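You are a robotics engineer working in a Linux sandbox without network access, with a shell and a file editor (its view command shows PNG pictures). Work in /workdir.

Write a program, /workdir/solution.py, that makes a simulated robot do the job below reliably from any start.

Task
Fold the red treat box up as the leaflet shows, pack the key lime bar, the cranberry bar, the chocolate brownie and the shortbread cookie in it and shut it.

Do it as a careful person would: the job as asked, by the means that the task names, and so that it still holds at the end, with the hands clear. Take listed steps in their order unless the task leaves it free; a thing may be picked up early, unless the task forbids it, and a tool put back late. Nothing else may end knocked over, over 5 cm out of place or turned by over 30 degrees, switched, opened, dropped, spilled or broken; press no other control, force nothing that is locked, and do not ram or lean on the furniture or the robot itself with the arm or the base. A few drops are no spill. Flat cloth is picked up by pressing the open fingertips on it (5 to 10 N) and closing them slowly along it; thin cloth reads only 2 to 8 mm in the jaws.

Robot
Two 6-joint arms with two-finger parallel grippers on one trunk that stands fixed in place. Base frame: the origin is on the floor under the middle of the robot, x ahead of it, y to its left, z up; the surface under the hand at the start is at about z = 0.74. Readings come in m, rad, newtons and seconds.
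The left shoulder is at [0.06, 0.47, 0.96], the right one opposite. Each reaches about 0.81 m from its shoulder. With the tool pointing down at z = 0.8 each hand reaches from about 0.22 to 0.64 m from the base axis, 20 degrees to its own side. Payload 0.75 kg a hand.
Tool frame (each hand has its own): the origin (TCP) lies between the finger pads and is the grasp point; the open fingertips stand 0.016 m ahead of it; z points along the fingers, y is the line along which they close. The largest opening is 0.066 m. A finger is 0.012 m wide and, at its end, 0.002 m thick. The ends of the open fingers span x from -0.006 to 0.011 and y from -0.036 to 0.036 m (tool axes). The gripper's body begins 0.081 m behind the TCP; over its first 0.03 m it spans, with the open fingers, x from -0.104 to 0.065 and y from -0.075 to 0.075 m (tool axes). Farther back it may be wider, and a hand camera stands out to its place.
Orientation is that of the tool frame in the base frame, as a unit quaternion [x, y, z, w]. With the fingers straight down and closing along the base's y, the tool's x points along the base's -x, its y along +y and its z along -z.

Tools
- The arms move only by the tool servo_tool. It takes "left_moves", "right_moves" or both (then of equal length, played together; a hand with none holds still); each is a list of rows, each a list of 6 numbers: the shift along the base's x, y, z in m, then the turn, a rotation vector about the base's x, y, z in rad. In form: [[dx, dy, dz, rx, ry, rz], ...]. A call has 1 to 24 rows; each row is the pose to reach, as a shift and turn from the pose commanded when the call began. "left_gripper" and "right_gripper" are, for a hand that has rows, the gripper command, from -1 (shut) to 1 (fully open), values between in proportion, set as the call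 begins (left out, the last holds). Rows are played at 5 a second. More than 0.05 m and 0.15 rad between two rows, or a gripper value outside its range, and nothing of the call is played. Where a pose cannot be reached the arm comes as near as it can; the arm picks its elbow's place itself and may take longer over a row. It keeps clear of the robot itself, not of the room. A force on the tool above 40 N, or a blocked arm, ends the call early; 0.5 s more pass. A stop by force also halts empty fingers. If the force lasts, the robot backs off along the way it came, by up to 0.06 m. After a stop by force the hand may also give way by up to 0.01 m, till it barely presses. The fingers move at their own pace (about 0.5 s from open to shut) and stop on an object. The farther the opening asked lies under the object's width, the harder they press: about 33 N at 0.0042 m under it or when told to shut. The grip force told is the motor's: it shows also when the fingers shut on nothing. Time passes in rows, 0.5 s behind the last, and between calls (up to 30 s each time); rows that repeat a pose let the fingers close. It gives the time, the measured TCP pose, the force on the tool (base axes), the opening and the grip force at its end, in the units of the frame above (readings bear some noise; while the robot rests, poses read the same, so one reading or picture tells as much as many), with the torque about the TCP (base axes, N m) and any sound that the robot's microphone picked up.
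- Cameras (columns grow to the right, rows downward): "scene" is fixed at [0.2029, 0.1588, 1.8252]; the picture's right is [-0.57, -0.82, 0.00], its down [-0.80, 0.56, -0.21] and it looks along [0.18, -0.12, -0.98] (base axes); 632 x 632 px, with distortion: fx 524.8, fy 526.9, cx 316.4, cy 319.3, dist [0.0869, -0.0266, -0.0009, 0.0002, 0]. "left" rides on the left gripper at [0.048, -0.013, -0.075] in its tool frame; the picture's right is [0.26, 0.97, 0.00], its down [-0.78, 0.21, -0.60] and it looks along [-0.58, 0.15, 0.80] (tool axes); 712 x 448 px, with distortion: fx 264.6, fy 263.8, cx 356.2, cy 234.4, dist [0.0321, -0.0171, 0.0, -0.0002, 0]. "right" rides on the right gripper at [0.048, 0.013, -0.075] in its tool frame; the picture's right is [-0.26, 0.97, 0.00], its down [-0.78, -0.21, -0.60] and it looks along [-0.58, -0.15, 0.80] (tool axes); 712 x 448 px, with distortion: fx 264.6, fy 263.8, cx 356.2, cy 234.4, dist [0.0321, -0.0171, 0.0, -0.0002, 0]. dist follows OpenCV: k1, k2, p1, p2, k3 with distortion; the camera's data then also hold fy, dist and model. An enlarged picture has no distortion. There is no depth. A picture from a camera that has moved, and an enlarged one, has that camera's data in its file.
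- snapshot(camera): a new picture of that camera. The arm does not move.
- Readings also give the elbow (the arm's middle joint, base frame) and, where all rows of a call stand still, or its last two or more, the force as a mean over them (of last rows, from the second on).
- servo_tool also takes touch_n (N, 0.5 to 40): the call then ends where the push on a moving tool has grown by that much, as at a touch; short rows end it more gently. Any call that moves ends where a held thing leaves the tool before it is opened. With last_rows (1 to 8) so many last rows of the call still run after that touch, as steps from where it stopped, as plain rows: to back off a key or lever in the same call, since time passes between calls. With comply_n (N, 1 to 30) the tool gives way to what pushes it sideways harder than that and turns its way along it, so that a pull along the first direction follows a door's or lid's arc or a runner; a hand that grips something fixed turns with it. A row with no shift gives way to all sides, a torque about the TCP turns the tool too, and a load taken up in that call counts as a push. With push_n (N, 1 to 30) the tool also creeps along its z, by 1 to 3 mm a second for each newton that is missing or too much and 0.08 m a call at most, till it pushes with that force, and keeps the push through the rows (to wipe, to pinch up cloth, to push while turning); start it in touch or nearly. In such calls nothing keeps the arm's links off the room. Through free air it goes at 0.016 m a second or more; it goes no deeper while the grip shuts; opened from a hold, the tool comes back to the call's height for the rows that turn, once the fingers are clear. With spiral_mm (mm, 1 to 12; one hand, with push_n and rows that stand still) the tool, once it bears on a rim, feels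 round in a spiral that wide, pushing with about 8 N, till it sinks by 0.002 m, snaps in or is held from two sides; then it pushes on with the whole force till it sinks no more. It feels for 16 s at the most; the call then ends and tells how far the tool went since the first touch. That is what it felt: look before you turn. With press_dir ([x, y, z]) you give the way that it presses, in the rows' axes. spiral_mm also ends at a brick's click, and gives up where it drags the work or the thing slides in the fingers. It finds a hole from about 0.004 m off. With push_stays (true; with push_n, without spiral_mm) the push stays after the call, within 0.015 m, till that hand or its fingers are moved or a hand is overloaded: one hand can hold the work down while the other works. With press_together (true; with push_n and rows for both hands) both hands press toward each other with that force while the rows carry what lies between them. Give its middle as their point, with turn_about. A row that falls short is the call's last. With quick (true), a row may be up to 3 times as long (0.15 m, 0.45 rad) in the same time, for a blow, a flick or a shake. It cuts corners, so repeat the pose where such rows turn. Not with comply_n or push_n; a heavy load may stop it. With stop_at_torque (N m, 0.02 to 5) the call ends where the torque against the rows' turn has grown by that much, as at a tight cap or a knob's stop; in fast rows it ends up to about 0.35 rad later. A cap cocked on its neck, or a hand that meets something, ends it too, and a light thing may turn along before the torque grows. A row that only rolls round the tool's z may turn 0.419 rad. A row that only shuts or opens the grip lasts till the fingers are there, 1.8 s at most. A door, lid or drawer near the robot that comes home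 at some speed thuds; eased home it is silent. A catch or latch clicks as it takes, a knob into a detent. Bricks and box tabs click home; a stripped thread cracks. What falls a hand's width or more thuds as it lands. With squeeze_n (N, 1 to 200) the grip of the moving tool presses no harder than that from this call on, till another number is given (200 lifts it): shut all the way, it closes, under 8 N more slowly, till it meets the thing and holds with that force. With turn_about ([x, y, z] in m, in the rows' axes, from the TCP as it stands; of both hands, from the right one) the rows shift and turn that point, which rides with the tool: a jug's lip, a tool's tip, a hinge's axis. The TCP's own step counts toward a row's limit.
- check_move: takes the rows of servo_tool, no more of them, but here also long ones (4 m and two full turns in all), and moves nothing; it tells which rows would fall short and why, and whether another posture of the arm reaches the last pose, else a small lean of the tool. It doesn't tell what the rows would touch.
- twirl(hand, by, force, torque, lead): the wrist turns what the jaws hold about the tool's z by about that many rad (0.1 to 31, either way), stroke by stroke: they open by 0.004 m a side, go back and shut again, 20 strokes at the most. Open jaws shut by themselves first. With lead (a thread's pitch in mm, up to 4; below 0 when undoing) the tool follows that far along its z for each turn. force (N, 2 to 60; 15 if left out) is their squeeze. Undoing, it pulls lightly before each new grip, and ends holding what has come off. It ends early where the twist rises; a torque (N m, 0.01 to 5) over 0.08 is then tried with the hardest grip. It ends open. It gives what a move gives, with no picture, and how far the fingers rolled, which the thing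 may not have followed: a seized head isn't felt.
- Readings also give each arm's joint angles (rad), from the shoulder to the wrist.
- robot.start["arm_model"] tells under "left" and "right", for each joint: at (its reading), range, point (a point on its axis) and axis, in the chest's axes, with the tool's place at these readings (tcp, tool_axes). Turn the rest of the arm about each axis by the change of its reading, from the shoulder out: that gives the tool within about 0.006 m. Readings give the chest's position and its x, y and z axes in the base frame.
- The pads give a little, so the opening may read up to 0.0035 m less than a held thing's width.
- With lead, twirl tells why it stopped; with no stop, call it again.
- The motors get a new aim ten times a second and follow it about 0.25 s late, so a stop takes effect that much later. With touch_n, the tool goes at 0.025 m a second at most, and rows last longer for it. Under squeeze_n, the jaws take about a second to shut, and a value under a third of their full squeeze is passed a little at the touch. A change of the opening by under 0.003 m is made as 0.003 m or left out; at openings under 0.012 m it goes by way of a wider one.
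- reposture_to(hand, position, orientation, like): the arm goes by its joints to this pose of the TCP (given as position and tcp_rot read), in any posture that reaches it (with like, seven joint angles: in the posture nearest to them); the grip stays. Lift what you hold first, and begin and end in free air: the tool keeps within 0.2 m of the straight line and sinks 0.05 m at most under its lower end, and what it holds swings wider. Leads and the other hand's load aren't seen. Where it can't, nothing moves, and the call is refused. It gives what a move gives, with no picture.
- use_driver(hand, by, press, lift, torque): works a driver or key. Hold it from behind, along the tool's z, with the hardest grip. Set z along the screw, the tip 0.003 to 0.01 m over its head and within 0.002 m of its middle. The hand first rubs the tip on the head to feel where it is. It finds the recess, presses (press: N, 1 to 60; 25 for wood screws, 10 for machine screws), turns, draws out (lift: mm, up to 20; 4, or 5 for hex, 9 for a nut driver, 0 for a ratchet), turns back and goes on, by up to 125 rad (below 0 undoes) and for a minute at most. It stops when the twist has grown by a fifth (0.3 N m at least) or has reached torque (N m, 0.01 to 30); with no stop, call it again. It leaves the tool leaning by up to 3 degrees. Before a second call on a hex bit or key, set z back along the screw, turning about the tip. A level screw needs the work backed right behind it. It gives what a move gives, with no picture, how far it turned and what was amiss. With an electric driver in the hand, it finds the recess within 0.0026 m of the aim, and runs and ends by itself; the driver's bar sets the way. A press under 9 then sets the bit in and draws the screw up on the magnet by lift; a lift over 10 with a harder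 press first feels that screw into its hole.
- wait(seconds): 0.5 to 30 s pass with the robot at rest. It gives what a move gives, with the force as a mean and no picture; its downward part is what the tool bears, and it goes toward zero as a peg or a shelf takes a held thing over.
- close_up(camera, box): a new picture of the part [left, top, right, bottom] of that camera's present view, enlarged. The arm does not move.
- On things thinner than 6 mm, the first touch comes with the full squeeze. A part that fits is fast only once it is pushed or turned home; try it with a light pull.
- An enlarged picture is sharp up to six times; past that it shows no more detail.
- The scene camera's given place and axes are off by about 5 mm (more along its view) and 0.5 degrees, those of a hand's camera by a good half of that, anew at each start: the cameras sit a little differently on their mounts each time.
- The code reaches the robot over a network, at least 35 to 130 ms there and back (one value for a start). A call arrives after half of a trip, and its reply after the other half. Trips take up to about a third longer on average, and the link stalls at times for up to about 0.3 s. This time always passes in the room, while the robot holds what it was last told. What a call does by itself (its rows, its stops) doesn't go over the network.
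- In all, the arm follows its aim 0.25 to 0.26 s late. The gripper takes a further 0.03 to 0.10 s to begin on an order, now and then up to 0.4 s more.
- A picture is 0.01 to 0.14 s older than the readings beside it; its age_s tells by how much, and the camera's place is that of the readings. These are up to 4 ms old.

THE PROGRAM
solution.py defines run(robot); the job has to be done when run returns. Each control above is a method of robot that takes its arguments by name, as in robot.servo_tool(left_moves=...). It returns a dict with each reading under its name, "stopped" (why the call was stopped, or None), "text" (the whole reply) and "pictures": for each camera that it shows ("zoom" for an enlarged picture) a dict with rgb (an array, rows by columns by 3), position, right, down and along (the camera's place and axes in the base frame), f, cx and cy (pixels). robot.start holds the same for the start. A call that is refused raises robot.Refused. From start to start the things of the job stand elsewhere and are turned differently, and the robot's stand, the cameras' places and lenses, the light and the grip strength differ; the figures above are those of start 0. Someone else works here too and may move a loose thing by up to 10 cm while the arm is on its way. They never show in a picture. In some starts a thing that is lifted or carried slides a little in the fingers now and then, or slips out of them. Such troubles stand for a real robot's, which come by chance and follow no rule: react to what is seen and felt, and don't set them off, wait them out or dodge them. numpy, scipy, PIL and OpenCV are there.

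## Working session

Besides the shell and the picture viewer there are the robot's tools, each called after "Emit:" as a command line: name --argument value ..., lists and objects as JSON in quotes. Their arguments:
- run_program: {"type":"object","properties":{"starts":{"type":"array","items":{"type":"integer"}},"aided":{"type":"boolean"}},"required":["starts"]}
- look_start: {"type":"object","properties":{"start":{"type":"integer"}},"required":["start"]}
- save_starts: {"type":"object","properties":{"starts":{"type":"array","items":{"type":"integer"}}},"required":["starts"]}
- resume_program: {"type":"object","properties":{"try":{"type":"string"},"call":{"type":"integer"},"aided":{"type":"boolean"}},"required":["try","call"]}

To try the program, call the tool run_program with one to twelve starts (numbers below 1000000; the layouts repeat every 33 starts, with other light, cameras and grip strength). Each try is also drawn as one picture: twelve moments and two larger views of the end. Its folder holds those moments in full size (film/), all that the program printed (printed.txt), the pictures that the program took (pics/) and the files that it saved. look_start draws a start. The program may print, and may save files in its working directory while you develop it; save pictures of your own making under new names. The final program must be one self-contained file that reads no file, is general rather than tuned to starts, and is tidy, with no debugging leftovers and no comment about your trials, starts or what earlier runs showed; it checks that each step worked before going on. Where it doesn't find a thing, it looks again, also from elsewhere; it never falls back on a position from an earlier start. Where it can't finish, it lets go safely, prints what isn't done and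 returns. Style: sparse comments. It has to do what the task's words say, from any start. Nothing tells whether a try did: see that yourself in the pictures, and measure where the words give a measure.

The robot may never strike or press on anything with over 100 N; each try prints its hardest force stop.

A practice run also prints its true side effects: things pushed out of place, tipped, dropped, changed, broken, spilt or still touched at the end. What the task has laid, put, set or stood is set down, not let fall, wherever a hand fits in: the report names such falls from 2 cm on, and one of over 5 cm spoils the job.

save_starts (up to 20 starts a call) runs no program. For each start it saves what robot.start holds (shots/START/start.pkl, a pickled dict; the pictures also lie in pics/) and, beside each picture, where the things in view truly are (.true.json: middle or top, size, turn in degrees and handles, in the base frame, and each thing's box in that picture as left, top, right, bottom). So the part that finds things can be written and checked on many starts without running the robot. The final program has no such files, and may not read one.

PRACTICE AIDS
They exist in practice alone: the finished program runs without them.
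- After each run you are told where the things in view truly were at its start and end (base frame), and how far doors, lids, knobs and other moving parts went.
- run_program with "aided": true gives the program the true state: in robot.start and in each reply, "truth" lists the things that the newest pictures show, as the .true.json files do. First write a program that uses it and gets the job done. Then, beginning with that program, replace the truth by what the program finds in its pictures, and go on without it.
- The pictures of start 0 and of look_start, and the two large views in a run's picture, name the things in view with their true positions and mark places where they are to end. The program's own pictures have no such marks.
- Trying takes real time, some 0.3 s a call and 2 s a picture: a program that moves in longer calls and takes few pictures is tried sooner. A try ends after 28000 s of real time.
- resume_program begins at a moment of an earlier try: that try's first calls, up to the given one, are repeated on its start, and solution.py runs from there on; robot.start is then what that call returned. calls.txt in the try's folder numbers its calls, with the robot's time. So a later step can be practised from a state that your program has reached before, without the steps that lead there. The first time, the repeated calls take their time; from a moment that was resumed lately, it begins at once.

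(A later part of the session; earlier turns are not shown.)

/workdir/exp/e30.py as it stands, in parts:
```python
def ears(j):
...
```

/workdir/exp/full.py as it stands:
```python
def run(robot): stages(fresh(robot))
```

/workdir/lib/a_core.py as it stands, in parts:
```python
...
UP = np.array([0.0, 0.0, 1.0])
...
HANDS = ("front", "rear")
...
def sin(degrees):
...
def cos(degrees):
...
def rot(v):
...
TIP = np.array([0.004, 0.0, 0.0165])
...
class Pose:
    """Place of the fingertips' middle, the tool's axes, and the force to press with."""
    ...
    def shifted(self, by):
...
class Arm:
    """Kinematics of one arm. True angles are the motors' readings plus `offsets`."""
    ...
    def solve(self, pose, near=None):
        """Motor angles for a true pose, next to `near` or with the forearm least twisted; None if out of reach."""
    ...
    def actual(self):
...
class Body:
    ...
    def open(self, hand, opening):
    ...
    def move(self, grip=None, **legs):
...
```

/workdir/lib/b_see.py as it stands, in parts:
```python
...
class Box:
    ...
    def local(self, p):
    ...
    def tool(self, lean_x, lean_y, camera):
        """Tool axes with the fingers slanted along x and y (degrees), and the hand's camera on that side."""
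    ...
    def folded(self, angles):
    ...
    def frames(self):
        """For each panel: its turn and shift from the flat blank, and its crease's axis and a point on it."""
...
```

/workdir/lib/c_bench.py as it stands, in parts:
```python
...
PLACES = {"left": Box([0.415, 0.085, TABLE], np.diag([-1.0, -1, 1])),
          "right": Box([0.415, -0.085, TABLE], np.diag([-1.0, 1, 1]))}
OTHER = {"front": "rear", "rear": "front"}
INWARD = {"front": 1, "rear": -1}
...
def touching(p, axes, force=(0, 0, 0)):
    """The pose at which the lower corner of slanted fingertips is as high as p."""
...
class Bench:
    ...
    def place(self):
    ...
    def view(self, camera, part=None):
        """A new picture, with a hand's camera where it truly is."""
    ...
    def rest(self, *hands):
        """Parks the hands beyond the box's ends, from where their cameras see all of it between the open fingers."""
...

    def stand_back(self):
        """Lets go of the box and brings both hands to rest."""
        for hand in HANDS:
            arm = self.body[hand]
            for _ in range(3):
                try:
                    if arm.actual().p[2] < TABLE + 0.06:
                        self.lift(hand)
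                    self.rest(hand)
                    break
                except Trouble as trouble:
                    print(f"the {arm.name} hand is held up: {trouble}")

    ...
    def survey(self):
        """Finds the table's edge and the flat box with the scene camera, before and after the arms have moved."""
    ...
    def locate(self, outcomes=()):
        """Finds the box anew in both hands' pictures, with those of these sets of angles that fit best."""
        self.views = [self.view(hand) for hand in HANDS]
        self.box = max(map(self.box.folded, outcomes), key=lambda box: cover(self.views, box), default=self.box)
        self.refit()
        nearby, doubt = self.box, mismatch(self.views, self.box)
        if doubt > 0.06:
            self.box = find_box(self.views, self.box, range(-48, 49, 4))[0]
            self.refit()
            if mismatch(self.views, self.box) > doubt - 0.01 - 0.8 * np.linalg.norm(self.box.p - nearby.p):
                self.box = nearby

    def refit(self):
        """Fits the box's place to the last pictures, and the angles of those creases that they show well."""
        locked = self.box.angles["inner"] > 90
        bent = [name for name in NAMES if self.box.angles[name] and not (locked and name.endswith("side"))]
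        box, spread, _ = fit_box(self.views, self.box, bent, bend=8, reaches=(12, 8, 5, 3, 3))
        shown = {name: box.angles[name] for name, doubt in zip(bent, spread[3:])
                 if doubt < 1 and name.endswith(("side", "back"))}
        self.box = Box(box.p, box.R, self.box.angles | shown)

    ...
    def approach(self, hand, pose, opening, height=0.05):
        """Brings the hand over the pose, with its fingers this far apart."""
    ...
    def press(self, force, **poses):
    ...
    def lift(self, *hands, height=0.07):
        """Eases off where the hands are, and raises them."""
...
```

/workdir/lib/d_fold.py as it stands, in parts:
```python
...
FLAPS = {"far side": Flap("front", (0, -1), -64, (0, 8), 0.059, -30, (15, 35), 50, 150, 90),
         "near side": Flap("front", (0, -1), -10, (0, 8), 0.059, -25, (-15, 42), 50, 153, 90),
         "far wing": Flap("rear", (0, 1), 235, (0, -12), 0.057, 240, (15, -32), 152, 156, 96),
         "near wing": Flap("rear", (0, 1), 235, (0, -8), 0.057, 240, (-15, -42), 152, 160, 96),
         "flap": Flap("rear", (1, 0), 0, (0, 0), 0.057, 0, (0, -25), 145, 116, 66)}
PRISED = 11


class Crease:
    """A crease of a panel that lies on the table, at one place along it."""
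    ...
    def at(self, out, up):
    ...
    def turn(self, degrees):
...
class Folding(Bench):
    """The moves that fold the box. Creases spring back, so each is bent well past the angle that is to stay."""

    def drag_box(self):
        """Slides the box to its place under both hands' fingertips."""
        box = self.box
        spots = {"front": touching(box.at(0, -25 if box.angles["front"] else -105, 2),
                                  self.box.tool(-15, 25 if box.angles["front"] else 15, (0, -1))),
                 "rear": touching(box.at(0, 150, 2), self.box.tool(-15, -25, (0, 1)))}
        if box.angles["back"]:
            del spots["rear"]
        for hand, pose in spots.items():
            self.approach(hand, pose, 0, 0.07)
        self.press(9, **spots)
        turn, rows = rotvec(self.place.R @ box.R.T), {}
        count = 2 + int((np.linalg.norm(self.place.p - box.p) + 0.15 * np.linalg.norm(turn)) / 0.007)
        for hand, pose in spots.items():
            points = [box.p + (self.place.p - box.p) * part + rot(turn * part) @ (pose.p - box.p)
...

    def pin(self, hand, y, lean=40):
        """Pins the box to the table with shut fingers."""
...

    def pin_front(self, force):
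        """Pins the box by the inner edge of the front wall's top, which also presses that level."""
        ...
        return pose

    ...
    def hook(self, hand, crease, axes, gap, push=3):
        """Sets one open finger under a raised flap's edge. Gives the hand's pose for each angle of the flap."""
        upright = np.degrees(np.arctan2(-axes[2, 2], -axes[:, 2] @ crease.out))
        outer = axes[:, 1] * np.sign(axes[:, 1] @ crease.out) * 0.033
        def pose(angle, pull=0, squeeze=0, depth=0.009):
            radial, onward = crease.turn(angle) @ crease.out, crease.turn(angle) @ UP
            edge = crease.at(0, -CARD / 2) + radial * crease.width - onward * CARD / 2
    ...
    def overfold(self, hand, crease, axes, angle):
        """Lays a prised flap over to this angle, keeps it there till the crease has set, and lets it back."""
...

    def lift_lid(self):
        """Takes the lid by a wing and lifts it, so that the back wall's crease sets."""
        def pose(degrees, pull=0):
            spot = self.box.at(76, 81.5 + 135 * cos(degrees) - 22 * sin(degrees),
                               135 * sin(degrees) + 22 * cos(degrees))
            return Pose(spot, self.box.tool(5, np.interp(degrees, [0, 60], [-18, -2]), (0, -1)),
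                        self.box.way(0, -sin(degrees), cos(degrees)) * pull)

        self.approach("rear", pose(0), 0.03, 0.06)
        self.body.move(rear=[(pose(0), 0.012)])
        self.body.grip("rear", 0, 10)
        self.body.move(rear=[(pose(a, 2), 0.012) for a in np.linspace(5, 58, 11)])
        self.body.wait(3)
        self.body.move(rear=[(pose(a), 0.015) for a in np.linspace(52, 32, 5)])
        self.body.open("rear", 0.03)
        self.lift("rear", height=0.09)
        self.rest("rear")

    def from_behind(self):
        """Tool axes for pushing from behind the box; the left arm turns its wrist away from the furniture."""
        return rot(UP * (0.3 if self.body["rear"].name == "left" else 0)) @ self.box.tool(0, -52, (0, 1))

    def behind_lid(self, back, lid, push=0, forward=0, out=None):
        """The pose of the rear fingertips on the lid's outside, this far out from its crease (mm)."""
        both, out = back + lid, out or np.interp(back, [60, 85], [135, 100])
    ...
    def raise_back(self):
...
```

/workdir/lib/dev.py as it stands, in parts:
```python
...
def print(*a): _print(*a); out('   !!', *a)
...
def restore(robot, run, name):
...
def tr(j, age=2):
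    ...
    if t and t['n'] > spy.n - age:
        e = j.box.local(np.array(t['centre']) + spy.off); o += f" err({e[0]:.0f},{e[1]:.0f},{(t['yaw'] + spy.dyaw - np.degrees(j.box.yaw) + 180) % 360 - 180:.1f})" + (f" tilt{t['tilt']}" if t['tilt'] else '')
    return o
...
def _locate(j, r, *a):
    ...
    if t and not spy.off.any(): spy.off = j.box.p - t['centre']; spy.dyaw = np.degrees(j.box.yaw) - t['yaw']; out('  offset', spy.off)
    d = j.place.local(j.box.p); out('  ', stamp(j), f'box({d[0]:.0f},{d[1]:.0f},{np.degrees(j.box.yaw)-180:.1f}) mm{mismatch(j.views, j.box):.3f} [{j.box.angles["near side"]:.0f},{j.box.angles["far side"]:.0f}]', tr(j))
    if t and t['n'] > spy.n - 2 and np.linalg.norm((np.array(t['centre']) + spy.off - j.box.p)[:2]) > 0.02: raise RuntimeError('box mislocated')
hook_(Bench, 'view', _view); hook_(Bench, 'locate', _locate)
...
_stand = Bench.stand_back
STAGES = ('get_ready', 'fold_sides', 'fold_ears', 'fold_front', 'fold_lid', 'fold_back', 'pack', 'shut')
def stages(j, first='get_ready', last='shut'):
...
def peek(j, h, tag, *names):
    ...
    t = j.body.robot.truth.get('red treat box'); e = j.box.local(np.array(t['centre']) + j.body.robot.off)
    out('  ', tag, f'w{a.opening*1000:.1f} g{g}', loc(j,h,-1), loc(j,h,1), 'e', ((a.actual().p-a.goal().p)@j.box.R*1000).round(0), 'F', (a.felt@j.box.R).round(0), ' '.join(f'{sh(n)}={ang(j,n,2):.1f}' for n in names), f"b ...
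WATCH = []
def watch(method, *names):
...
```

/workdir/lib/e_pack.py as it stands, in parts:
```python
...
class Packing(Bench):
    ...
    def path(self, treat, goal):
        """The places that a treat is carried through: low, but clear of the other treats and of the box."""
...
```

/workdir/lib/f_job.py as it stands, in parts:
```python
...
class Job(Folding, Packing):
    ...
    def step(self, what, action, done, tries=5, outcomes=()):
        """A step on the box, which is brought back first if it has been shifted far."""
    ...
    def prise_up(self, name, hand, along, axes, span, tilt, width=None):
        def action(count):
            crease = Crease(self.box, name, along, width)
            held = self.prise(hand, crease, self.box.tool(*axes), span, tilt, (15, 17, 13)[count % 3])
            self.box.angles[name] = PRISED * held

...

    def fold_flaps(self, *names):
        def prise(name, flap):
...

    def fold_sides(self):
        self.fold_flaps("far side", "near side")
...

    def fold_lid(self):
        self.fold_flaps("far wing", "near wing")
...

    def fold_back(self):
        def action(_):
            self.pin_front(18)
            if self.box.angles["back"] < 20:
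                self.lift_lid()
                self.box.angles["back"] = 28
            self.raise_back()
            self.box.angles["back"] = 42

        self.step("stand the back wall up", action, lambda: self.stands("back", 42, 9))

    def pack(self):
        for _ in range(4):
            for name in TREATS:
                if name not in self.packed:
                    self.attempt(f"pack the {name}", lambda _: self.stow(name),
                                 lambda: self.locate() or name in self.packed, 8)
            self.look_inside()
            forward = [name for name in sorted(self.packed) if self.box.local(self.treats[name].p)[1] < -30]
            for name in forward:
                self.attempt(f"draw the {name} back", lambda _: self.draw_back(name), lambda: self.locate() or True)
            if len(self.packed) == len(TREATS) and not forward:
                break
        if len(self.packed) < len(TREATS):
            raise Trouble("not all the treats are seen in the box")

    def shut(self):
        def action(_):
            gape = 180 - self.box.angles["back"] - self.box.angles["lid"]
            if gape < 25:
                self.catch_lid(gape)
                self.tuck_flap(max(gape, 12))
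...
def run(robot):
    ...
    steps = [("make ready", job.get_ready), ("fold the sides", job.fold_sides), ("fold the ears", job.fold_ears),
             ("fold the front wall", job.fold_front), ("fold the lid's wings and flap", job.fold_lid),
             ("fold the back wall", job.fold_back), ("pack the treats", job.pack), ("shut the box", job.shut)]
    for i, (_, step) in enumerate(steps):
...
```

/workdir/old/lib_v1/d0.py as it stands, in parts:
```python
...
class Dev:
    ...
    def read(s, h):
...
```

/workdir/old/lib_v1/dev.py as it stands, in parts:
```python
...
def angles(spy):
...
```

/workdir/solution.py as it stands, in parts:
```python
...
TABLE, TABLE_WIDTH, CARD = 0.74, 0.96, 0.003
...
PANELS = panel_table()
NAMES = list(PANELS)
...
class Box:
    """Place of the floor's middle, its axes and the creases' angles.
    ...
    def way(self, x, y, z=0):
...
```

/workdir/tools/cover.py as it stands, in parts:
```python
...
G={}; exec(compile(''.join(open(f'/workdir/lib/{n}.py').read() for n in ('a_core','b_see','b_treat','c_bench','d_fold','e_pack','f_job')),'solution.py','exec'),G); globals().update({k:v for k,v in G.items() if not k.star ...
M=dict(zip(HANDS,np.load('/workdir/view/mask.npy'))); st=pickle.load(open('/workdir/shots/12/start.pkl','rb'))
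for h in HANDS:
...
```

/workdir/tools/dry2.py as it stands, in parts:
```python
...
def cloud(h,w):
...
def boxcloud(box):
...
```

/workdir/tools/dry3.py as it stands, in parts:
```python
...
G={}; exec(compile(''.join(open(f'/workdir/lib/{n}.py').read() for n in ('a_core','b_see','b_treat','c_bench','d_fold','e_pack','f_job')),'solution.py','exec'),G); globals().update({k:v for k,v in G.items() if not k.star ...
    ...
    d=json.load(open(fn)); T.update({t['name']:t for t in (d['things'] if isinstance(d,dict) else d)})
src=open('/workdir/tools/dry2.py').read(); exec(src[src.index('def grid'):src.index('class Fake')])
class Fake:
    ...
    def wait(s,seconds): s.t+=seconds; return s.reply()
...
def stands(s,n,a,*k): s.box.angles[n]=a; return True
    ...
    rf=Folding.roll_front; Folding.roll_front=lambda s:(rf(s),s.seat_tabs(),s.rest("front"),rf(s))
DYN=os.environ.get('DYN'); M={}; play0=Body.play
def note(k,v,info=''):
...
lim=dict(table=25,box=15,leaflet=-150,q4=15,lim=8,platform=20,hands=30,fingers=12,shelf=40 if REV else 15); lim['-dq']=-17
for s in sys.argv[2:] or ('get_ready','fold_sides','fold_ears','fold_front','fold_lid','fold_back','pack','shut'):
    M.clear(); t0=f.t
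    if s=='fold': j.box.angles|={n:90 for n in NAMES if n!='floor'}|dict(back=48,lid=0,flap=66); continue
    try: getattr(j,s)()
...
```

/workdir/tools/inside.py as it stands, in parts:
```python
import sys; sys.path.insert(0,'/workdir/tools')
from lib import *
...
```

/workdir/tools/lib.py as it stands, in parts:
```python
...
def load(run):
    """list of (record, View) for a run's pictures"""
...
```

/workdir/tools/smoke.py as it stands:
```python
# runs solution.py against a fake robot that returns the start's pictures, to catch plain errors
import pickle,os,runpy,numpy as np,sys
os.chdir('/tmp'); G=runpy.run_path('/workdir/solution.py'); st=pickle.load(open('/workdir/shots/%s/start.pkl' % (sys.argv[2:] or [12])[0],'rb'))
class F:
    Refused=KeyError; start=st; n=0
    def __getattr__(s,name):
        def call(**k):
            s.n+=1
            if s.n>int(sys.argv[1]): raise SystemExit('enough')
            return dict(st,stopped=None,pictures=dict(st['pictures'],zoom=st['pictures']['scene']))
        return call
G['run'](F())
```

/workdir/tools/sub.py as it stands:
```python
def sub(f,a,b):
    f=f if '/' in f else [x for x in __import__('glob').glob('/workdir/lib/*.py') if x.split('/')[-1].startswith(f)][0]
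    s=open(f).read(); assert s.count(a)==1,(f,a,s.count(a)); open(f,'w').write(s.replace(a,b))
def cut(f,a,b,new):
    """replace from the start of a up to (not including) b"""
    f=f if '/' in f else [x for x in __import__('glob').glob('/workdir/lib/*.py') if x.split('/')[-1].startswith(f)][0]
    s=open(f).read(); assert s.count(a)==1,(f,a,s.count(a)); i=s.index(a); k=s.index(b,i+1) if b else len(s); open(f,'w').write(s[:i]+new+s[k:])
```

```bash
cd /workdir && python3 - <<'E'
import sys; sys.path.insert(0,'tools')
from sub import *
# --- bench
sub('c_','''                    if arm.actual().p[2] < TABLE + 0.06:
                        self.lift(hand)
''','''                    if arm.actual().p[2] < TABLE + self.headroom(hand) - 0.01:
                        self.lift(hand, height=self.headroom(hand))
''')
sub('c_','''    def stand_back(self):''','''    def headroom(self, hand):
        """How high over the table the hand has to come and go."""
        return 0.19 if hand == "front" and self.box.angles["floor"] else 0.07

    def stand_back(self):''')
sub('c_','''        self.views = [self.view(hand) for hand in HANDS]
        self.box = max(''','''        self.views = [self.view(hand) for hand in HANDS]
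        if self.box.angles["floor"]:
            outcomes = [{}, {"floor": 0, "back": self.box.angles["floor"]}]
        self.box = max(''')
sub('c_','''name.endswith(("side", "back"))''','''name.endswith(("side", "back", "floor"))''')
# --- folding
cut('d_','''    def drag_box(self):''','''        self.press(9, **spots)''','''    def drag_box(self):
        """Slides the box to its place under both hands' fingertips."""
        box = self.box
        spots = {"front": touching(box.at(0, -25 if box.angles["front"] else -105, 2),
                                  self.box.tool(-15, 25 if box.angles["front"] else 15, (0, -1))),
                 "rear": touching(box.at(0, 150, 2), self.box.tool(-15, -25, (0, 1)))}
        if box.angles["floor"]:
            spots = {"front": self.on_lid(145), "rear": touching(box.at(0, 255, 2), self.box.tool(0, -15, (1, 0)))}
        elif box.angles["back"]:
            del spots["rear"]
        for hand, pose in spots.items():
            self.approach(hand, pose, 0, self.headroom(hand))
''')
cut('d_','''    def pin(self, hand, y, lean=40):''','''    def pin_front(''','''    def on_lid(self, y):
        """The front fingertips' pose on the lid, reaching over the box as it stands tipped back."""
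        return touching(self.box.at(0, y, 1.5), self.box.tool(*PIN_LID))

    def pin(self, hand, y, lean=40):
        """Pins the box to the table with shut fingers."""
        pose = touching(self.box.at(0, y, 1.5), self.box.tool(0, INWARD[hand] * lean, (0, -INWARD[hand])))
        pose = self.on_lid(y) if self.box.angles["floor"] else pose
        self.approach(hand, pose, 0, self.headroom(hand))
        self.press(22, **{hand: pose})

''')
sub('d_','''PRISED = 11
''','''PRISED = 11
PIN_LID = (-20, 28, (0, -1))
''')
cut('d_','''    def lift_lid(self):''','''    def from_behind(''','''    def lift_lid(self):
        """Swings the lid up by its prised flap till the back wall stands against the ears."""
        gap = max(self.box.angles["back"] - 2, 2)
        pose = self.hook("rear", Crease(self.box, "back", 0, 0.239), self.box.tool(0, -30, (1, 0)), gap, 4)
        self.body.move(rear=[(pose(a, 1.5, np.interp(a - gap, [3, 15, 45], [4, 2, 0]),
                                  np.interp(a - gap, [1, 20], [0.009, 0.017])), 0.014)
                             for a in np.linspace(gap + 1, 100, 34)])
        self.body.wait(5)
        self.body.move(rear=[*[(pose(a, depth=0.017), 0.025) for a in np.linspace(92, 38, 7)],
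                             pose(38).shifted(self.box.way(0, 0.04, 0.07))])

    def rock(self, hand, name, out, up, lean):
        """Tips the box over on the back crease, by a fingertip this far out and up on the part that is raised (m)."""
        crease, now = Crease(self.box, name, 0), self.box.angles[name]

        def pose(angle):
            return Pose(crease.origin + crease.turn(angle) @ (crease.out * out + UP * up),
                        self.box.tool(0, lean, (0, -INWARD[hand])))

        self.approach(hand, pose(now + 8), 0, 0.075)
        self.body.move(**{hand: [pose(now + 8), *[(pose(a), 0.01) for a in np.linspace(now, 4, 8)]]})
        self.lift(hand, height=0.09)

''')
# --- job
cut('f_','''    def fold_flaps(self, *names):''','''    def fold_sides(''','''    def prise_flap(self, name):
        flap = FLAPS[name]
        self.prise_up(name, flap.hand, flap.prise_at, (*flap.prise_lean, flap.camera), flap.span, 24)

    def fold_flaps(self, *names):
        def fold(name, flap, extra=0):
            if self.box.angles[name] < PRISED / 2:
                self.prise_flap(name)
            self.lay_lid()
            self.pin(OTHER[flap.hand], flap.pin_at)
            axes = self.box.tool(*flap.fold_lean, flap.camera)
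            self.overfold(flap.hand, Crease(self.box, name, flap.fold_at), axes, flap.over + extra)
            self.box.angles |= {name: flap.stays} | {ear: -20 for ear in NAMES if PANELS[ear][0] == name}

        for name in names:
            if not self.box.angles[name]:
                self.prise_flap(name)
        for name in names:
            flap = FLAPS[name]
            self.step(f"fold the {name} up", lambda _: fold(name, flap), lambda: self.stands(name, flap.stays, 20))
            # A wing that does not lean inward would land on its side wall.
            if "wing" in name and not self.stands(name, flap.stays, 0):
                self.step(f"fold the {name} in", lambda _: fold(name, flap, 3),
                          lambda: self.stands(name, flap.stays, 20))

''')
sub('f_','''        def action(count):
            crease = Crease(self.box, name, along, width)
''','''        def action(count):
            self.lay_lid()
            crease = Crease(self.box, name, along, width)
''')
cut('f_','''    def fold_lid(self):''','''    def pack(self):''','''    def fold_back(self):
        def action(count):
            if self.box.angles["back"] < 4:
                self.box.angles["back"] = 0
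                self.prise_flap("flap")
            self.pin_front(18)
            self.lift_lid()

        self.step("stand the back wall up", action, lambda: self.stands("back", 42, 6))

    def lay_lid(self):
        """Tips a box whose back wall is folded onto its lid, so that the table backs the lid again."""
        def action(_):
            self.rock("rear", "back", 0.18, 0, 0)
            self.box.angles |= {"floor": self.box.angles["back"], "back": 0}

        if self.box.angles["back"]:
            self.step("tip the box onto its lid", action, lambda: self.box.angles["floor"])

    def fold_lid(self):
        def stand_up(_):
            self.pin_front(18)
            self.raise_back()

        self.fold_flaps("far wing", "near wing", "flap")
        if self.box.angles["floor"]:
            self.step("set the box on its floor", lambda _: self.rock("front", "floor", 0.132, 0.04, 15),
                      lambda: not self.box.angles["floor"])
        self.step("stand the lid up", stand_up, lambda: self.stands("back", 42, 9))

''')
sub('f_','''("fold the front wall", job.fold_front), ("fold the lid's wings and flap", job.fold_lid),
             ("fold the back wall", job.fold_back), ("pack the treats", job.pack), ("shut the box", job.shut)]''',
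'''("fold the front wall", job.fold_front), ("fold the back wall", job.fold_back),
             ("fold the lid's wings and flap", job.fold_lid), ("pack the treats", job.pack), ("shut the box", job.shut)]''')
sub('dev',"'fold_front', 'fold_lid', 'fold_back', 'pack'","'fold_front', 'fold_back', 'fold_lid', 'pack'")
sub('tools/dry3.py',"'fold_front','fold_lid','fold_back','pack'","'fold_front','fold_back','fold_lid','pack'")
sub('tools/dry3.py',"    if s=='fold':","    if s=='tray': j.survey(); j.box=j.place.folded({n:90 for n in NAMES if 'side' in n or n.endswith(' ear') or n in('front','top','inner')}); os.environ.get('AT') and setattr(j,'box',(lambda x,y,a:Box(j.place.at(x,y),rot(UP*np.radians(a))@j.place.R,j.box.angles))(*eval(os.environ['AT']))); j.treats=dict(W); j.make_room=lambda *a:None; j.rest(*HANDS); continue\n    if s=='fold':")
sub('tools/dry3.py',"DYN=os.environ","rk=Folding.rock\ndef rock(s,h,n,*a):\n    rk(s,h,n,*a)\n    if n=='floor': s.box.angles|=dict(back=s.box.angles['floor'],floor=0)\nFolding.rock=rock\nif os.environ.get('PIN'): G['PIN_LID']=eval(os.environ['PIN'])\nDYN=os.environ")
E
for s in 12 29; do python3 tools/dry3.py $s tray fold_back fold_lid; done
```

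```text
edge 0.4850000000000009
12 fold_back 57s 
12 fold_lid 219s box=0[push_back_up<raise_back] hands=17[overfold<fold]
edge 0.3800000000000009
29 fold_back 57s shelf=26[hook<lift_lid[0.45 0.36 0.98][0.42 0.22 0.81]]
29 fold_lid 235s box=1[raise_back<stand_up] shelf=39[hook<overfold[0.43 0.35 1.02][0.52 0.16 0.78]] hands=17[overfold<fold]
```

```bash
cd /workdir && nproc; for P in "(-20,28,(0,-1))" "(-20,28,(1,-1))" "(-20,28,(-1,-1))" "(-10,32,(0,-1))" "(-10,32,(-1,-2))" "(-10,32,(1,-2))" "(0,35,(0,-1))" "(-20,30,(1,0))" "(-5,33,(1,0))" "(-10,30,(1,-1))"; do ( echo "$P $(PIN=$P python3 tools/dry3.py 12 tray fold_back fold_lid | tail -1 | sed 's/box=.\[[a-z_<]*\]//')" ) & done; wait; cat tools/dry2.py | sed -n '/def grid/,/class Fake/p'
```

```text
2
(-20,30,(1,0)) 12 fold_lid 219s 
(-10,32,(-1,-2)) 12 fold_lid 219s 
(-10,32,(0,-1)) 12 fold_lid 219s  hands=26[overfold<fold]
(0,35,(0,-1)) 12 fold_lid 219s 
(-10,32,(1,-2)) 12 fold_lid 219s  hands=30[overfold<fold]
(-20,28,(1,-1)) 12 fold_lid 219s 
(-5,33,(1,0)) 12 fold_lid 219s 
(-20,28,(-1,-1)) 12 fold_lid 219s 
(-20,28,(0,-1)) 12 fold_lid 219s  hands=17[overfold<fold]
(-10,30,(1,-1)) 12 fold_lid 219s 
def grid(x,y,z,s=8):
    a=[np.linspace(l,h,max(2,int((h-l)/s)+1)) for l,h in (x,y,z)]; P=np.stack(np.meshgrid(*a,indexing='ij'),-1).reshape(-1,3)
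    return P[np.any((P==[x[0],y[0],z[0]])|(P==[x[1],y[1],z[1]]),1)]
def cloud(h,w):
    c=-13 if h=='left' else 13
    body=np.vstack([grid((-16,22),(-76,76),(-98,-71)),grid((45,64),(c-12,c+12),(-92,-72),6),grid((20,50),(c-3,c+3),(-92,-84)),grid((-110,-62),(-23,23),(-137,-92)),grid((-62,-25),(-23,23),(-137,-110)),grid((-28,35),(-35,35),(-215,-98),12)])
    F=[]
    for z in np.linspace(16.5,-71,20):
        xl,xh=np.interp(-z,[-16.5,48,71],[0,-25,-20]),np.interp(-z,[-16.5,38,50,71],[9,22,30,22]); yi,yo=max(0,8-z)*0.087,np.interp(-z,[-16.5,35,55],[2,23,26])
        F+=[[x,s*(w*500+y),z] for s in (1,-1) for x in np.linspace(xl,xh,5) for y in (yi,(yi+yo)/2,yo)]
    return body/1000,np.array(F)/1000
def boxcloud(box):
    out=[]
    for i,(R,t,_,_) in enumerate(box.frames().values()):
        ij=np.argwhere(LABELS[::16,::16]==i)[:,::-1]*16/4000-[0.15,0.25]; P=np.vstack([np.c_[ij,np.full(len(ij),0.0015)],EDGE_POINTS[EDGE_PANELS==i]]); out.append(P@R.T+t)
    return np.vstack(out)
class Fake:
```

```bash
cd /workdir && cat > /tmp/pinchk.py <<'E'
import sys; sys.path.insert(0,'/workdir/tools')
from lib import *
from scipy.spatial import cKDTree
src=open('/workdir/tools/dry2.py').read(); exec(src[src.index('def grid'):src.index('class Fake')])
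tray={n:90 for n in NAMES if 'side' in n or n.endswith(' ear') or n in('front','top','inner')}
for fl in (42,48,54):
  b=PLACES['left'].folded(tray|{'floor':fl}); c=boxcloud(b); c=c[c[:,2]>0.74+0.006]; T=cKDTree(c)
  for y in (152,145):
    o=''
    for ax in [(0,30,(0,-1)),(0,33,(0,-1)),(0,36,(0,-1)),(0,40,(0,-1)),(-10,32,(-1,-2)),(-5,33,(1,0))]:
        P=touching(b.at(0,y,1.5),b.tool(*ax)); body,fin=cloud('left',0.0); tcp=P.p-P.R@TIP
        d=[T.query(x@P.R.T+tcp)[0].min()*1000 for x in (body,fin)]
        up=min(T.query(np.vstack([body,fin])@P.R.T+tcp+UP*h)[0].min()*1000 for h in np.arange(0,0.2,0.01))
        o+=f' {ax[:2]}: {d[0]:.0f}/{d[1]:.0f}/{up:.0f}'
    print(fl,y,o)
E
python3 /tmp/pinchk.py
```

```text
42 152  (0, 30): 15/16/15 (0, 33): 11/14/11 (0, 36): 9/13/9 (0, 40): 1/11/1 (-10, 32): 1/14/1 (-5, 33): 1/10/1
42 145  (0, 30): 11/14/11 (0, 33): 9/13/9 (0, 36): 5/12/5 (0, 40): 1/11/1 (-10, 32): 2/13/1 (-5, 33): 1/12/1
48 152  (0, 30): 12/17/12 (0, 33): 6/15/6 (0, 36): 1/13/1 (0, 40): 2/12/1 (-10, 32): 2/14/1 (-5, 33): 1/13/1
48 145  (0, 30): 9/15/9 (0, 33): 1/14/1 (0, 36): 1/14/1 (0, 40): 1/12/1 (-10, 32): 1/12/1 (-5, 33): 0/13/0
54 152  (0, 30): 1/17/1 (0, 33): 2/16/1 (0, 36): 2/14/1 (0, 40): 2/13/1 (-10, 32): 1/15/0 (-5, 33): 0/14/0
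54 145  (0, 30): 3/16/2 (0, 33): 1/16/1 (0, 36): 1/14/1 (0, 40): 1/13/1 (-10, 32): 1/13/0 (-5, 33): 1/14/0
```

```bash
cd /workdir && cat > /tmp/pinopt.py <<'E'
import sys; sys.path.insert(0,'/workdir/tools')
from lib import *
from scipy.spatial import cKDTree
from itertools import product
src=open('/workdir/tools/dry2.py').read(); exec(src[src.index('def grid'):src.index('class Fake')])
tray={n:90 for n in NAMES if 'side' in n or n.endswith(' ear') or n in('front','top','inner')}
st=pickle.load(open('/workdir/shots/12/start.pkl','rb')); A=Arm('left',st)
b=PLACES['left'].folded(tray|{'floor':45})
TB=[]
for fl in (42,50):
    c=boxcloud(b.folded({'floor':fl})); TB.append(cKDTree(c[c[:,2]>0.746]))
class B:
    def move(s,**k): pass
class F(Folding):
    def __init__(s): s.box=b; s.body=B()
    def approach(s,*a): pass
f=F(); body,fin=cloud('right',0.066); H=np.vstack([body,fin]); TR={}
for n in ('far wing','near wing','flap'):
    fl=FLAPS[n]; pose=f.hook('rear',Crease(b,n,fl.fold_at),b.tool(*fl.fold_lean,fl.camera),11)
    P=[pose(a) for a in np.linspace(11,fl.over+5,7)]; P+=[P[0].shifted(UP*0.07),P[3].shifted(UP*0.07)]
    TR[n]=cKDTree(np.vstack([H@p.R.T+p.p-p.R@TIP for p in P]))
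body,fin=cloud('left',0.0); H=np.vstack([body,fin]); H=H[::2]; res=[]
for lx,ly,tw in product((-30,-22,-15,-8,0),(12,16,20,24,28,31),(-90,-60,-40,-20,0,20,40,60,90)):
    ax=(lx,ly,(sin(tw),-cos(tw))); P=touching(b.at(0,152,1.5),b.tool(*ax)); X=H@P.R.T+P.p-P.R@TIP
    w=np.linalg.norm(P.p-P.R@(TIP+UP*A.TOOL)-A.shoulder)
    if w>0.562: continue
    db=min(T.query(X,distance_upper_bound=0.04)[0].min() for T in TB)*1000
    if db<11: continue
    dh=[T.query(X,distance_upper_bound=0.08)[0].min()*1000 for T in TR.values()]; q=A.solve(P)
    res.append((min(db*2,*dh),lx,ly,tw,round(w,3),round(db),np.round(dh),None if q is None else np.degrees(q).round()))
for r in sorted(res,key=lambda r:-r[0])[:22]: print(r[1:])
P=touching(b.at(0,152,1.5),b.tool(0,40,(0,-1))); X=H@P.R.T+P.p-P.R@TIP; print('old',np.linalg.norm(P.p-P.R@(TIP+UP*A.TOOL)-A.shoulder),[T.query(X)[0].min()*1000 for T in TR.values()],np.degrees(A.solve(P)).round())
E
time python3 /tmp/pinopt.py
```

```text
(-15, 20, 60, np.float64(0.558), 13, array([25., 49., 31.]), array([57., 58., 57., -2., 41., 30.]))
(-22, 20, -90, np.float64(0.544), 12, array([58., 45., 21.]), array([  60.,   56.,   64.,  -15.,   34., -106.]))
(-15, 20, -90, np.float64(0.553), 14, array([54., 46., 20.]), array([  57.,   57.,   59.,   -2.,   39., -119.]))
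(-15, 20, 90, np.float64(0.557), 13, array([53., 46., 20.]), array([57., 58., 58., -2., 40., 60.]))
(-30, 12, -90, np.float64(0.556), 11, array([44., 28., 15.]), array([ 64.,  59.,  58., -32.,  43., -93.]))
(-22, 16, -90, np.float64(0.554), 15, array([50., 37., 13.]), array([  60.,   58.,   59.,  -17.,   40., -106.]))
(-8, 24, 40, np.float64(0.56), 16, array([11., 66., 24.]), array([54., 59., 56., 12., 42., -1.]))
(-15, 24, 20, np.float64(0.548), 16, array([21., 27.,  5.]), array([ 56.,  56.,  62.,   2.,  35., -17.]))
(-22, 20, 20, np.float64(0.548), 12, array([34., 14.,  4.]), array([ 59.,  56.,  62., -14.,  35.,  -4.]))
(-22, 16, 0, np.float64(0.559), 14, array([38.,  4., 10.]), array([ 60.,  59.,  57., -16.,  42., -23.]))
(-8, 24, 20, np.float64(0.56), 21, array([12., 41.,  3.]), array([ 54.,  59.,  56.,  12.,  42., -23.]))
(-15, 20, 0, np.float64(0.558), 12, array([39., 17.,  3.]), array([ 57.,  58.,  57.,  -2.,  41., -34.]))
(-15, 20, 20, np.float64(0.559), 19, array([18., 20.,  3.]), array([ 57.,  58.,  57.,  -2.,  41., -13.]))
(-30, 12, 0, np.float64(0.561), 14, array([32.,  1., 11.]), array([ 64.,  60.,  56., -31.,  44., -11.]))
old 0.5377261496115557 [np.float64(39.050632535529715), np.float64(64.62293989034092), np.float64(45.65543325528398)] [ 48.  57.  66.  48.  35. -76.]
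real	0m1.246s
user	0m1.354s
sys	0m0.080s
```

```bash
cd /workdir && sed -i 's/product((-30,-22,-15,-8,0),(12,16,20,24,28,31),(-90,-60,-40,-20,0,20,40,60,90))/product((-24,-21,-18,-15,-12),(18,20,22,24),(-90,70,80,90,100))/' /tmp/pinopt.py && python3 - <<'E'
import sys; sys.path.insert(0,'tools')
from sub import *
sub('d_','0, (0, -25), 145, 116, 66)','0, (0, -29), 150, 116, 66)')
E
python3 /tmp/pinopt.py | head -12
```

```text
(-18, 20, 70, np.float64(0.553), 13, array([39., 46., 28.]), array([58., 57., 59., -7., 38., 45.]))
(-21, 18, 70, np.float64(0.554), 13, array([34., 43., 30.]), array([ 59.,  57.,  59., -13.,  39.,  50.]))
(-18, 18, 70, np.float64(0.559), 15, array([34., 43., 26.]), array([58., 58., 57., -8., 41., 45.]))
(-15, 20, 70, np.float64(0.558), 15, array([40., 45., 26.]), array([57., 58., 57., -2., 41., 40.]))
(-15, 20, -90, np.float64(0.553), 14, array([54., 46., 25.]), array([  57.,   57.,   59.,   -2.,   39., -119.]))
(-15, 20, 90, np.float64(0.557), 13, array([53., 46., 25.]), array([57., 58., 58., -2., 40., 60.]))
(-18, 20, -90, np.float64(0.549), 13, array([56., 46., 25.]), array([  58.,   56.,   61.,   -7.,   37., -114.]))
(-12, 20, -90, np.float64(0.558), 14, array([52., 46., 25.]), array([  56.,   58.,   57.,    2.,   42., -123.]))
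(-21, 20, -90, np.float64(0.545), 12, array([58., 45., 26.]), array([  59.,   56.,   63.,  -13.,   35., -108.]))
(-15, 20, 100, np.float64(0.556), 13, array([53., 45., 25.]), array([57., 58., 58., -2., 40., 70.]))
(-12, 20, 100, np.float64(0.562), 14, array([52., 45., 24.]), array([56., 59., 55.,  2., 43., 66.]))
(-15, 20, 80, np.float64(0.558), 13, array([55., 44., 23.]), array([57., 58., 57., -2., 40., 51.]))
```

```bash
cd /workdir && python3 - <<'E'
import sys; sys.path.insert(0,'tools')
from sub import *
sub('d_','''PIN_LID = (-20, 28, (0, -1))
''','')
sub('d_','self.box.tool(*PIN_LID)','self.box.tool(-17, 21, (1, 0))')
E
for AT in "0,0,0" "-15,10,0" "0,19,0" "0,0,7" "0,0,-7" "15,-10,0"; do echo AT $AT; AT=$AT python3 tools/dry3.py 12 tray fold_back fold_lid | tail -n +2; done; for AT in "0,0,0" "0,15,0"; do AT=$AT python3 tools/dry3.py 29 tray fold_back fold_lid; done; python3 -c "
import pickle,numpy as np
print(np.degrees(pickle.load(open('shots/12/start.pkl','rb'))['arm_model']['left']['range']))"
```

```text
AT 0,0,0
12 fold_back 57s 
12 fold_lid 219s box=0[push_back_up<raise_back] hands=29[overfold<fold]
AT -15,10,0
12 fold_back 57s 
12 fold_lid 219s box=0[push_back_up<raise_back] hands=29[overfold<fold]
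AT 0,19,0
12 fold_back 57s 
12 fold_lid 219s box=0[push_back_up<raise_back] hands=29[overfold<fold]
AT 0,0,7
stand the back wall up: the right hand cannot reach [0.417 0.069 0.977]
12 fold_back 42s 
fold the far wing up: the right hand cannot reach [ 0.541 -0.141  0.755]
12 fold_lid 199s box=0[push_back_up<raise_back] hands=29[overfold<fold]
AT 0,0,-7
12 fold_back 57s 
12 fold_lid 219s box=0[push_back_up<raise_back] platform=13[hook<overfold] hands=29[overfold<fold] -dq=-21[lift<overfold]
AT 15,-10,0
12 fold_back 57s 
12 fold_lid 219s box=0[push_back_up<raise_back] hands=29[overfold<fold]
edge 0.3800000000000009
29 fold_back 57s shelf=26[hook<lift_lid[0.45 0.36 0.98][0.42 0.22 0.81]]
29 fold_lid 235s box=1[raise_back<stand_up] shelf=29[approach<hook[0.45 0.36 1.01][0.42 0.22 0.84]] hands=29[overfold<fold]
edge 0.3800000000000009
29 fold_back 57s shelf=21[approach<hook[0.46 0.36 1.03][0.42 0.24 0.85]]
29 fold_lid 235s box=1[raise_back<stand_up] shelf=23[hook<overfold[0.45 0.37 0.95][0.42 0.24 0.78]] hands=29[overfold<fold]
[[-175.00021824  175.00021824]
 [-103.99986123   69.9999727 ]
 [   0.            0.        ]
 [   2.00019566  178.00022526]
 [-175.00021824  175.00021824]
 [-105.00024554  125.99972169]
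 [-175.00021824  175.00021824]]
```

```bash
cd /workdir && python3 - <<'E'
import sys; sys.path.insert(0,'tools')
from sub import *
cut('d_','''        upright = np.degrees(np.arctan2(-axes[2, 2]''','''            radial, onward = crease.turn(angle)''','''        def pose(angle, pull=0, squeeze=0, depth=0.009, axes=axes):
            upright = np.degrees(np.arctan2(-axes[2, 2], -axes[:, 2] @ crease.out))
            outer = axes[:, 1] * np.sign(axes[:, 1] @ crease.out) * 0.033
''')
cut('d_','''        gap = max(self.box.angles["back"] - 2, 2)''','''    def rock(''','''        def axes(angle):
            return self.box.tool(0, np.interp(angle, [gap + 5, 90], [-28, -55]), (1, 0))

        gap = max(self.box.angles["back"] - 2, 2)
        pose = self.hook("rear", Crease(self.box, "back", 0, 0.239), axes(gap), gap, 4)
        self.body.move(rear=[(pose(a, 1.5, np.interp(a - gap, [3, 15, 45], [4, 2, 0]),
                                  np.interp(a - gap, [1, 20], [0.009, 0.017]), axes(a)), 0.014)
                             for a in np.linspace(gap + 1, 100, 34)])
        self.body.wait(5)
        back = [pose(a, depth=0.017, axes=axes(a)) for a in np.linspace(92, 38, 7)]
        self.body.move(rear=[*[(pose, 0.025) for pose in back], back[-1].shifted(self.box.way(0, 0.045, 0.065))])

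''')
E
sed -n '/def hook/,/return pose/p' lib/d_fold.py; for AT in "0,0,0" "0,-19,7" "-15,-10,0"; do echo AT $AT; AT=$AT python3 tools/dry3.py 12 tray fold_back | tail -n +2; done; for AT in "0,0,0" ; do AT=$AT python3 tools/dry3.py 29 tray fold_back; done; grep -n "def tr\b\|def tr(" -A3 lib/dev.py | head -3; ls runs/068_start57/ck_fold*; grep "ck fold_lid" runs/068_start*/dev.txt
```

```text
    def hook(self, hand, crease, axes, gap, push=3):
        """Sets one open finger under a raised flap's edge. Gives the hand's pose for each angle of the flap."""
        def pose(angle, pull=0, squeeze=0, depth=0.009, axes=axes):
            upright = np.degrees(np.arctan2(-axes[2, 2], -axes[:, 2] @ crease.out))
            outer = axes[:, 1] * np.sign(axes[:, 1] @ crease.out) * 0.033
            radial, onward = crease.turn(angle) @ crease.out, crease.turn(angle) @ UP
            edge = crease.at(0, -CARD / 2) + radial * crease.width - onward * CARD / 2
            tip = edge - crease.turn(max(angle, upright)) @ crease.out * depth
            return touching(tip - outer, axes, onward * pull - radial * squeeze)

        start = pose(gap).shifted(crease.out * 0.011)
        self.approach(hand, start, 0.066, 0.07)
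        self.body.move(**{hand: [start.shifted(UP * 0.015), (start, 0.005), (pose(gap, 0, push), 0.004)]})
        return pose
AT 0,0,0
12 fold_back 57s 
AT 0,-19,7
12 fold_back 57s 
AT -15,-10,0
12 fold_back 57s 
edge 0.3800000000000009
29 fold_back 57s shelf=23[lift_lid<action[0.45 0.36 1.12][0.42 0.2  0.97]]
45:def tr(j, age=2):
46-    spy = j.body.robot; o = ' '.join(f"{sh(n)}={ang(j,n,age):.0f}" for n in TRUE if abs(ang(j,n,age)) > 1.5); t = spy.truth.get('red treat box')
47-    if t and t['n'] > spy.n - age:
runs/068_start57/ck_fold_back.pkl
runs/068_start57/ck_fold_ears.pkl
runs/068_start57/ck_fold_front.pkl
runs/068_start57/ck_fold_lid.pkl
runs/068_start57/ck_fold_sides.pkl
runs/068_start128/dev.txt:[ck fold_lid: call 412]
runs/068_start161/dev.txt:[ck fold_lid: call 401]
runs/068_start53/dev.txt:[ck fold_lid: call 290]
runs/068_start54/dev.txt:[ck fold_lid: call 322]
runs/068_start55/dev.txt:[ck fold_lid: call 310]
runs/068_start56/dev.txt:[ck fold_lid: call 347]
runs/068_start57/dev.txt:[ck fold_lid: call 300]
runs/068_start59/dev.txt:[ck fold_lid: call 280]
runs/068_start60/dev.txt:[ck fold_lid: call 319]
runs/068_start61/dev.txt:[ck fold_lid: call 388]
runs/068_start89/dev.txt:[ck fold_lid: call 276]
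runs/068_start95/dev.txt:[ck fold_lid: call 437]
```

```bash
cd /workdir && python3 - <<'E'
import sys; sys.path.insert(0,'tools')
from sub import *
sub('f_','''        self.step("stand the back wall up", action, lambda: self.stands("back", 42, 6))''',
'''        self.step("stand the back wall up", action, lambda: self.stands("back", 42, 6), 5, [{"back": 42}, {"back": 0}])''')
sub('f_','''    def fold_back(self):
        def action(count):''','''    def fold_back(self):
        def action(_):''')
sub('dev',"""e = j.box.local(np.array(t['centre']) + spy.off); o +=""","""e = j.box.local(np.array(t['centre']) + spy.off) - j.box.local(j.box.frames()['floor'][1]); o +=""")
sub('dev',"""np.linalg.norm((np.array(t['centre']) + spy.off - j.box.p)[:2]) > 0.02: raise RuntimeError('box mislocated')""","""np.linalg.norm((np.array(t['centre']) + spy.off - j.box.frames()['floor'][1])[:2]) > 0.02: out('   MISLOCATED')""")
sub('dev',"""{j.box.angles["far side"]:.0f}]', tr(j))""","""{j.box.angles["far side"]:.0f}|{j.box.angles["floor"]:.0f},{j.box.angles["back"]:.0f}]', tr(j))""")
sub('dev',"""% 360 - 180:.1f})")
WATCH""","""% 360 - 180:.1f}) z{e[2]:.0f} tilt{t['tilt']}")
WATCH""")
E
cat > exp/r59.py <<'E'
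watch('lift_lid', 'back', 'lid', 'flap'); watch('rock', 'back', 'lid')
def run(robot):
    j = restore(robot, '068_start59', 'fold_lid')
    stages(j, 'fold_back', 'fold_lid')
E
./mk exp/full.py && python3 tools/smoke.py 30 && ./mk exp/r59.py
```

```text
enough
```

Emit:
resume_program --try "068_start59" --call 280 --aided true

```text
start 59: the program crashed; ended at 505 s after 0 calls; force stops 1, the hardest at 45 N; side effects: none; picture: runs/071_start59/film.png
truly, at the start (base frame, m): red treat box middle [0.455, 0.048, 0.741], turned -180.0 degrees; key lime bar middle [0.584, 0.413, 0.749], turned 76.0 degrees; red treat box inside top [0.455, 0.046, 0.743], turned -180.0 degrees; cranberry bar middle [0.376, 0.361, 0.749], turned -111.0 degrees; chocolate brownie middle [0.531, 0.327, 0.749], turned -143.0 degrees; shortbread cookie middle [0.614, -0.302, 0.749], turned -97.0 degrees; red treat box right back ear middle [0.345, -0.058, 0.741], turned to 0.0 degrees (shut 90.0, open 0.0); red treat box right side middle [0.344, 0.047, 0.741], turned to 0.0 degrees (shut 90.0, open 0.0); red treat box right lid wing middle [0.356, -0.162, 0.741], turned to 0.0 degrees (shut 90.0, open 0.0); red treat box back wall middle [0.455, -0.058, 0.741], turned to -0.0 degrees (shut 90.0, open 0.0); red treat box lid middle [0.456, -0.158, 0.741], turned to 0.0 degrees (shut 90.0, open 0.0); red treat box right front ear middle [0.344, 0.155, 0.741], turned to -0.0 degrees (shut 90.0, open 0.0); red treat box inner wall middle [0.454, 0.208, 0.741], turned to 0.0 degrees (shut 90.0, open 0.0); red treat box wall top middle [0.454, 0.181, 0.741], turned to -0.0 degrees (shut 90.0, open 0.0); red treat box front wall middle [0.454, 0.154, 0.741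], turned to -0.0 degrees (shut 90.0, open 0.0); red treat box lid flap middle [0.457, -0.254, 0.741], turned to 0.0 degrees (shut 90.0, open 0.0)
truly, at the end (base frame, m): red treat box middle [0.42, 0.092, 0.741], turned -177.0 degrees; key lime bar middle [0.584, 0.413, 0.749], turned 76.0 degrees; red treat box inside top [0.42, 0.09, 0.743], turned -177.0 degrees; cranberry bar middle [0.376, 0.361, 0.749], turned -111.0 degrees; chocolate brownie middle [0.531, 0.327, 0.749], turned -143.0 degrees; shortbread cookie middle [0.614, -0.302, 0.749], turned -97.0 degrees; red treat box wall top middle [0.416, 0.17, 0.79], turned to 85.5 degrees (shut 90.0, open 0.0); red treat box front wall middle [0.416, 0.173, 0.766], turned to 89.4 degrees (shut 90.0, open 0.0); red treat box inner wall middle [0.417, 0.166, 0.766], turned to 93.6 degrees (shut 90.0, open 0.0); red treat box right front ear middle [0.359, 0.167, 0.765], turned to 89.6 degrees (shut 90.0, open 0.0); red treat box lid flap middle [0.435, -0.21, 0.742], turned to 0.0 degrees (shut 90.0, open 0.0); red treat box left front ear middle [0.474, 0.173, 0.766], turned to 89.6 degrees (shut 90.0, open 0.0); flashlight battery middle [0.546, 0.58, 0.889], turned -90.0 degrees; red treat box right side middle [0.334, 0.087, 0.766], turned to 90.3 degrees (shut 90.0, open 0.0); red treat box lid middle [0.43, -0.115, 0.741], turned to -0.0 degrees (shut 90.0, open 0.0); red treat box left side middle [0.507, 0.096, 0.766], turned to 90.0 degrees (shut 90.0, open 0.0)
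truly, parts that move: red treat box right back ear turns from 90 (shut) to 0 (open) degrees: 0 at the start, -51.1 to 156.9 on the way, 92 at the end; red treat box right side turns from 90 (shut) to 0 (open) degrees: 0 at the start, 0 to 152.4 on the way, 90.3 at the end; red treat box right lid wing turns from 90 (shut) to 0 (open) degrees: 0 at the start, 0 to 0.2 on the way, 0.1 at the end; red treat box back wall turns from 90 (shut) to 0 (open) degrees: -0 at the start, -0.1 to 0.3 on the way, -0 at the end; red treat box lid turns from 90 (shut) to 0 (open) degrees: 0 at the start, -0.3 to 0.2 on the way, -0 at the end; red treat box right front ear turns from 90 (shut) to 0 (open) degrees: -0 at the start, -51.1 to 147.2 on the way, 89.6 at the end; red treat box inner wall turns from 90 (shut) to 0 (open) degrees: 0 at the start, 0 to 110 on the way, 93.6 at the end; red treat box wall top turns from 90 (shut) to 0 (open) degrees: -0 at the start, -3.3 to 98.5 on the way, 85.5 at the end
Traceback (most recent call last):
  File "solution.py", line 2082, in run
    def run(robot): stages(fresh(robot))
                           ~~~~~^^^^^^^
  File "solution.py", line 2062, in fresh
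    j = Job(Spy(robot)); J[:] = [j]; return j
  File "solution.py", line 807, in __init__
    self.body = Body(robot)
                ~~~~^^^^^^^
  File "solution.py", line 231, in __init__
    self.arms = {hand: Arm(name, robot.start) for hand, name in zip(HANDS, ("left", "right"))}
                       ~~~^^^^^^^^^^^^^^^^^^^
  File "solution.py", line 118, in __init__
    camera, (p, R) = start["pictures"][name], self.chain(self.read)[:2]
                     ~~~~~~~~~~~~~~~~~^^^^^^
KeyError: 'left'
```

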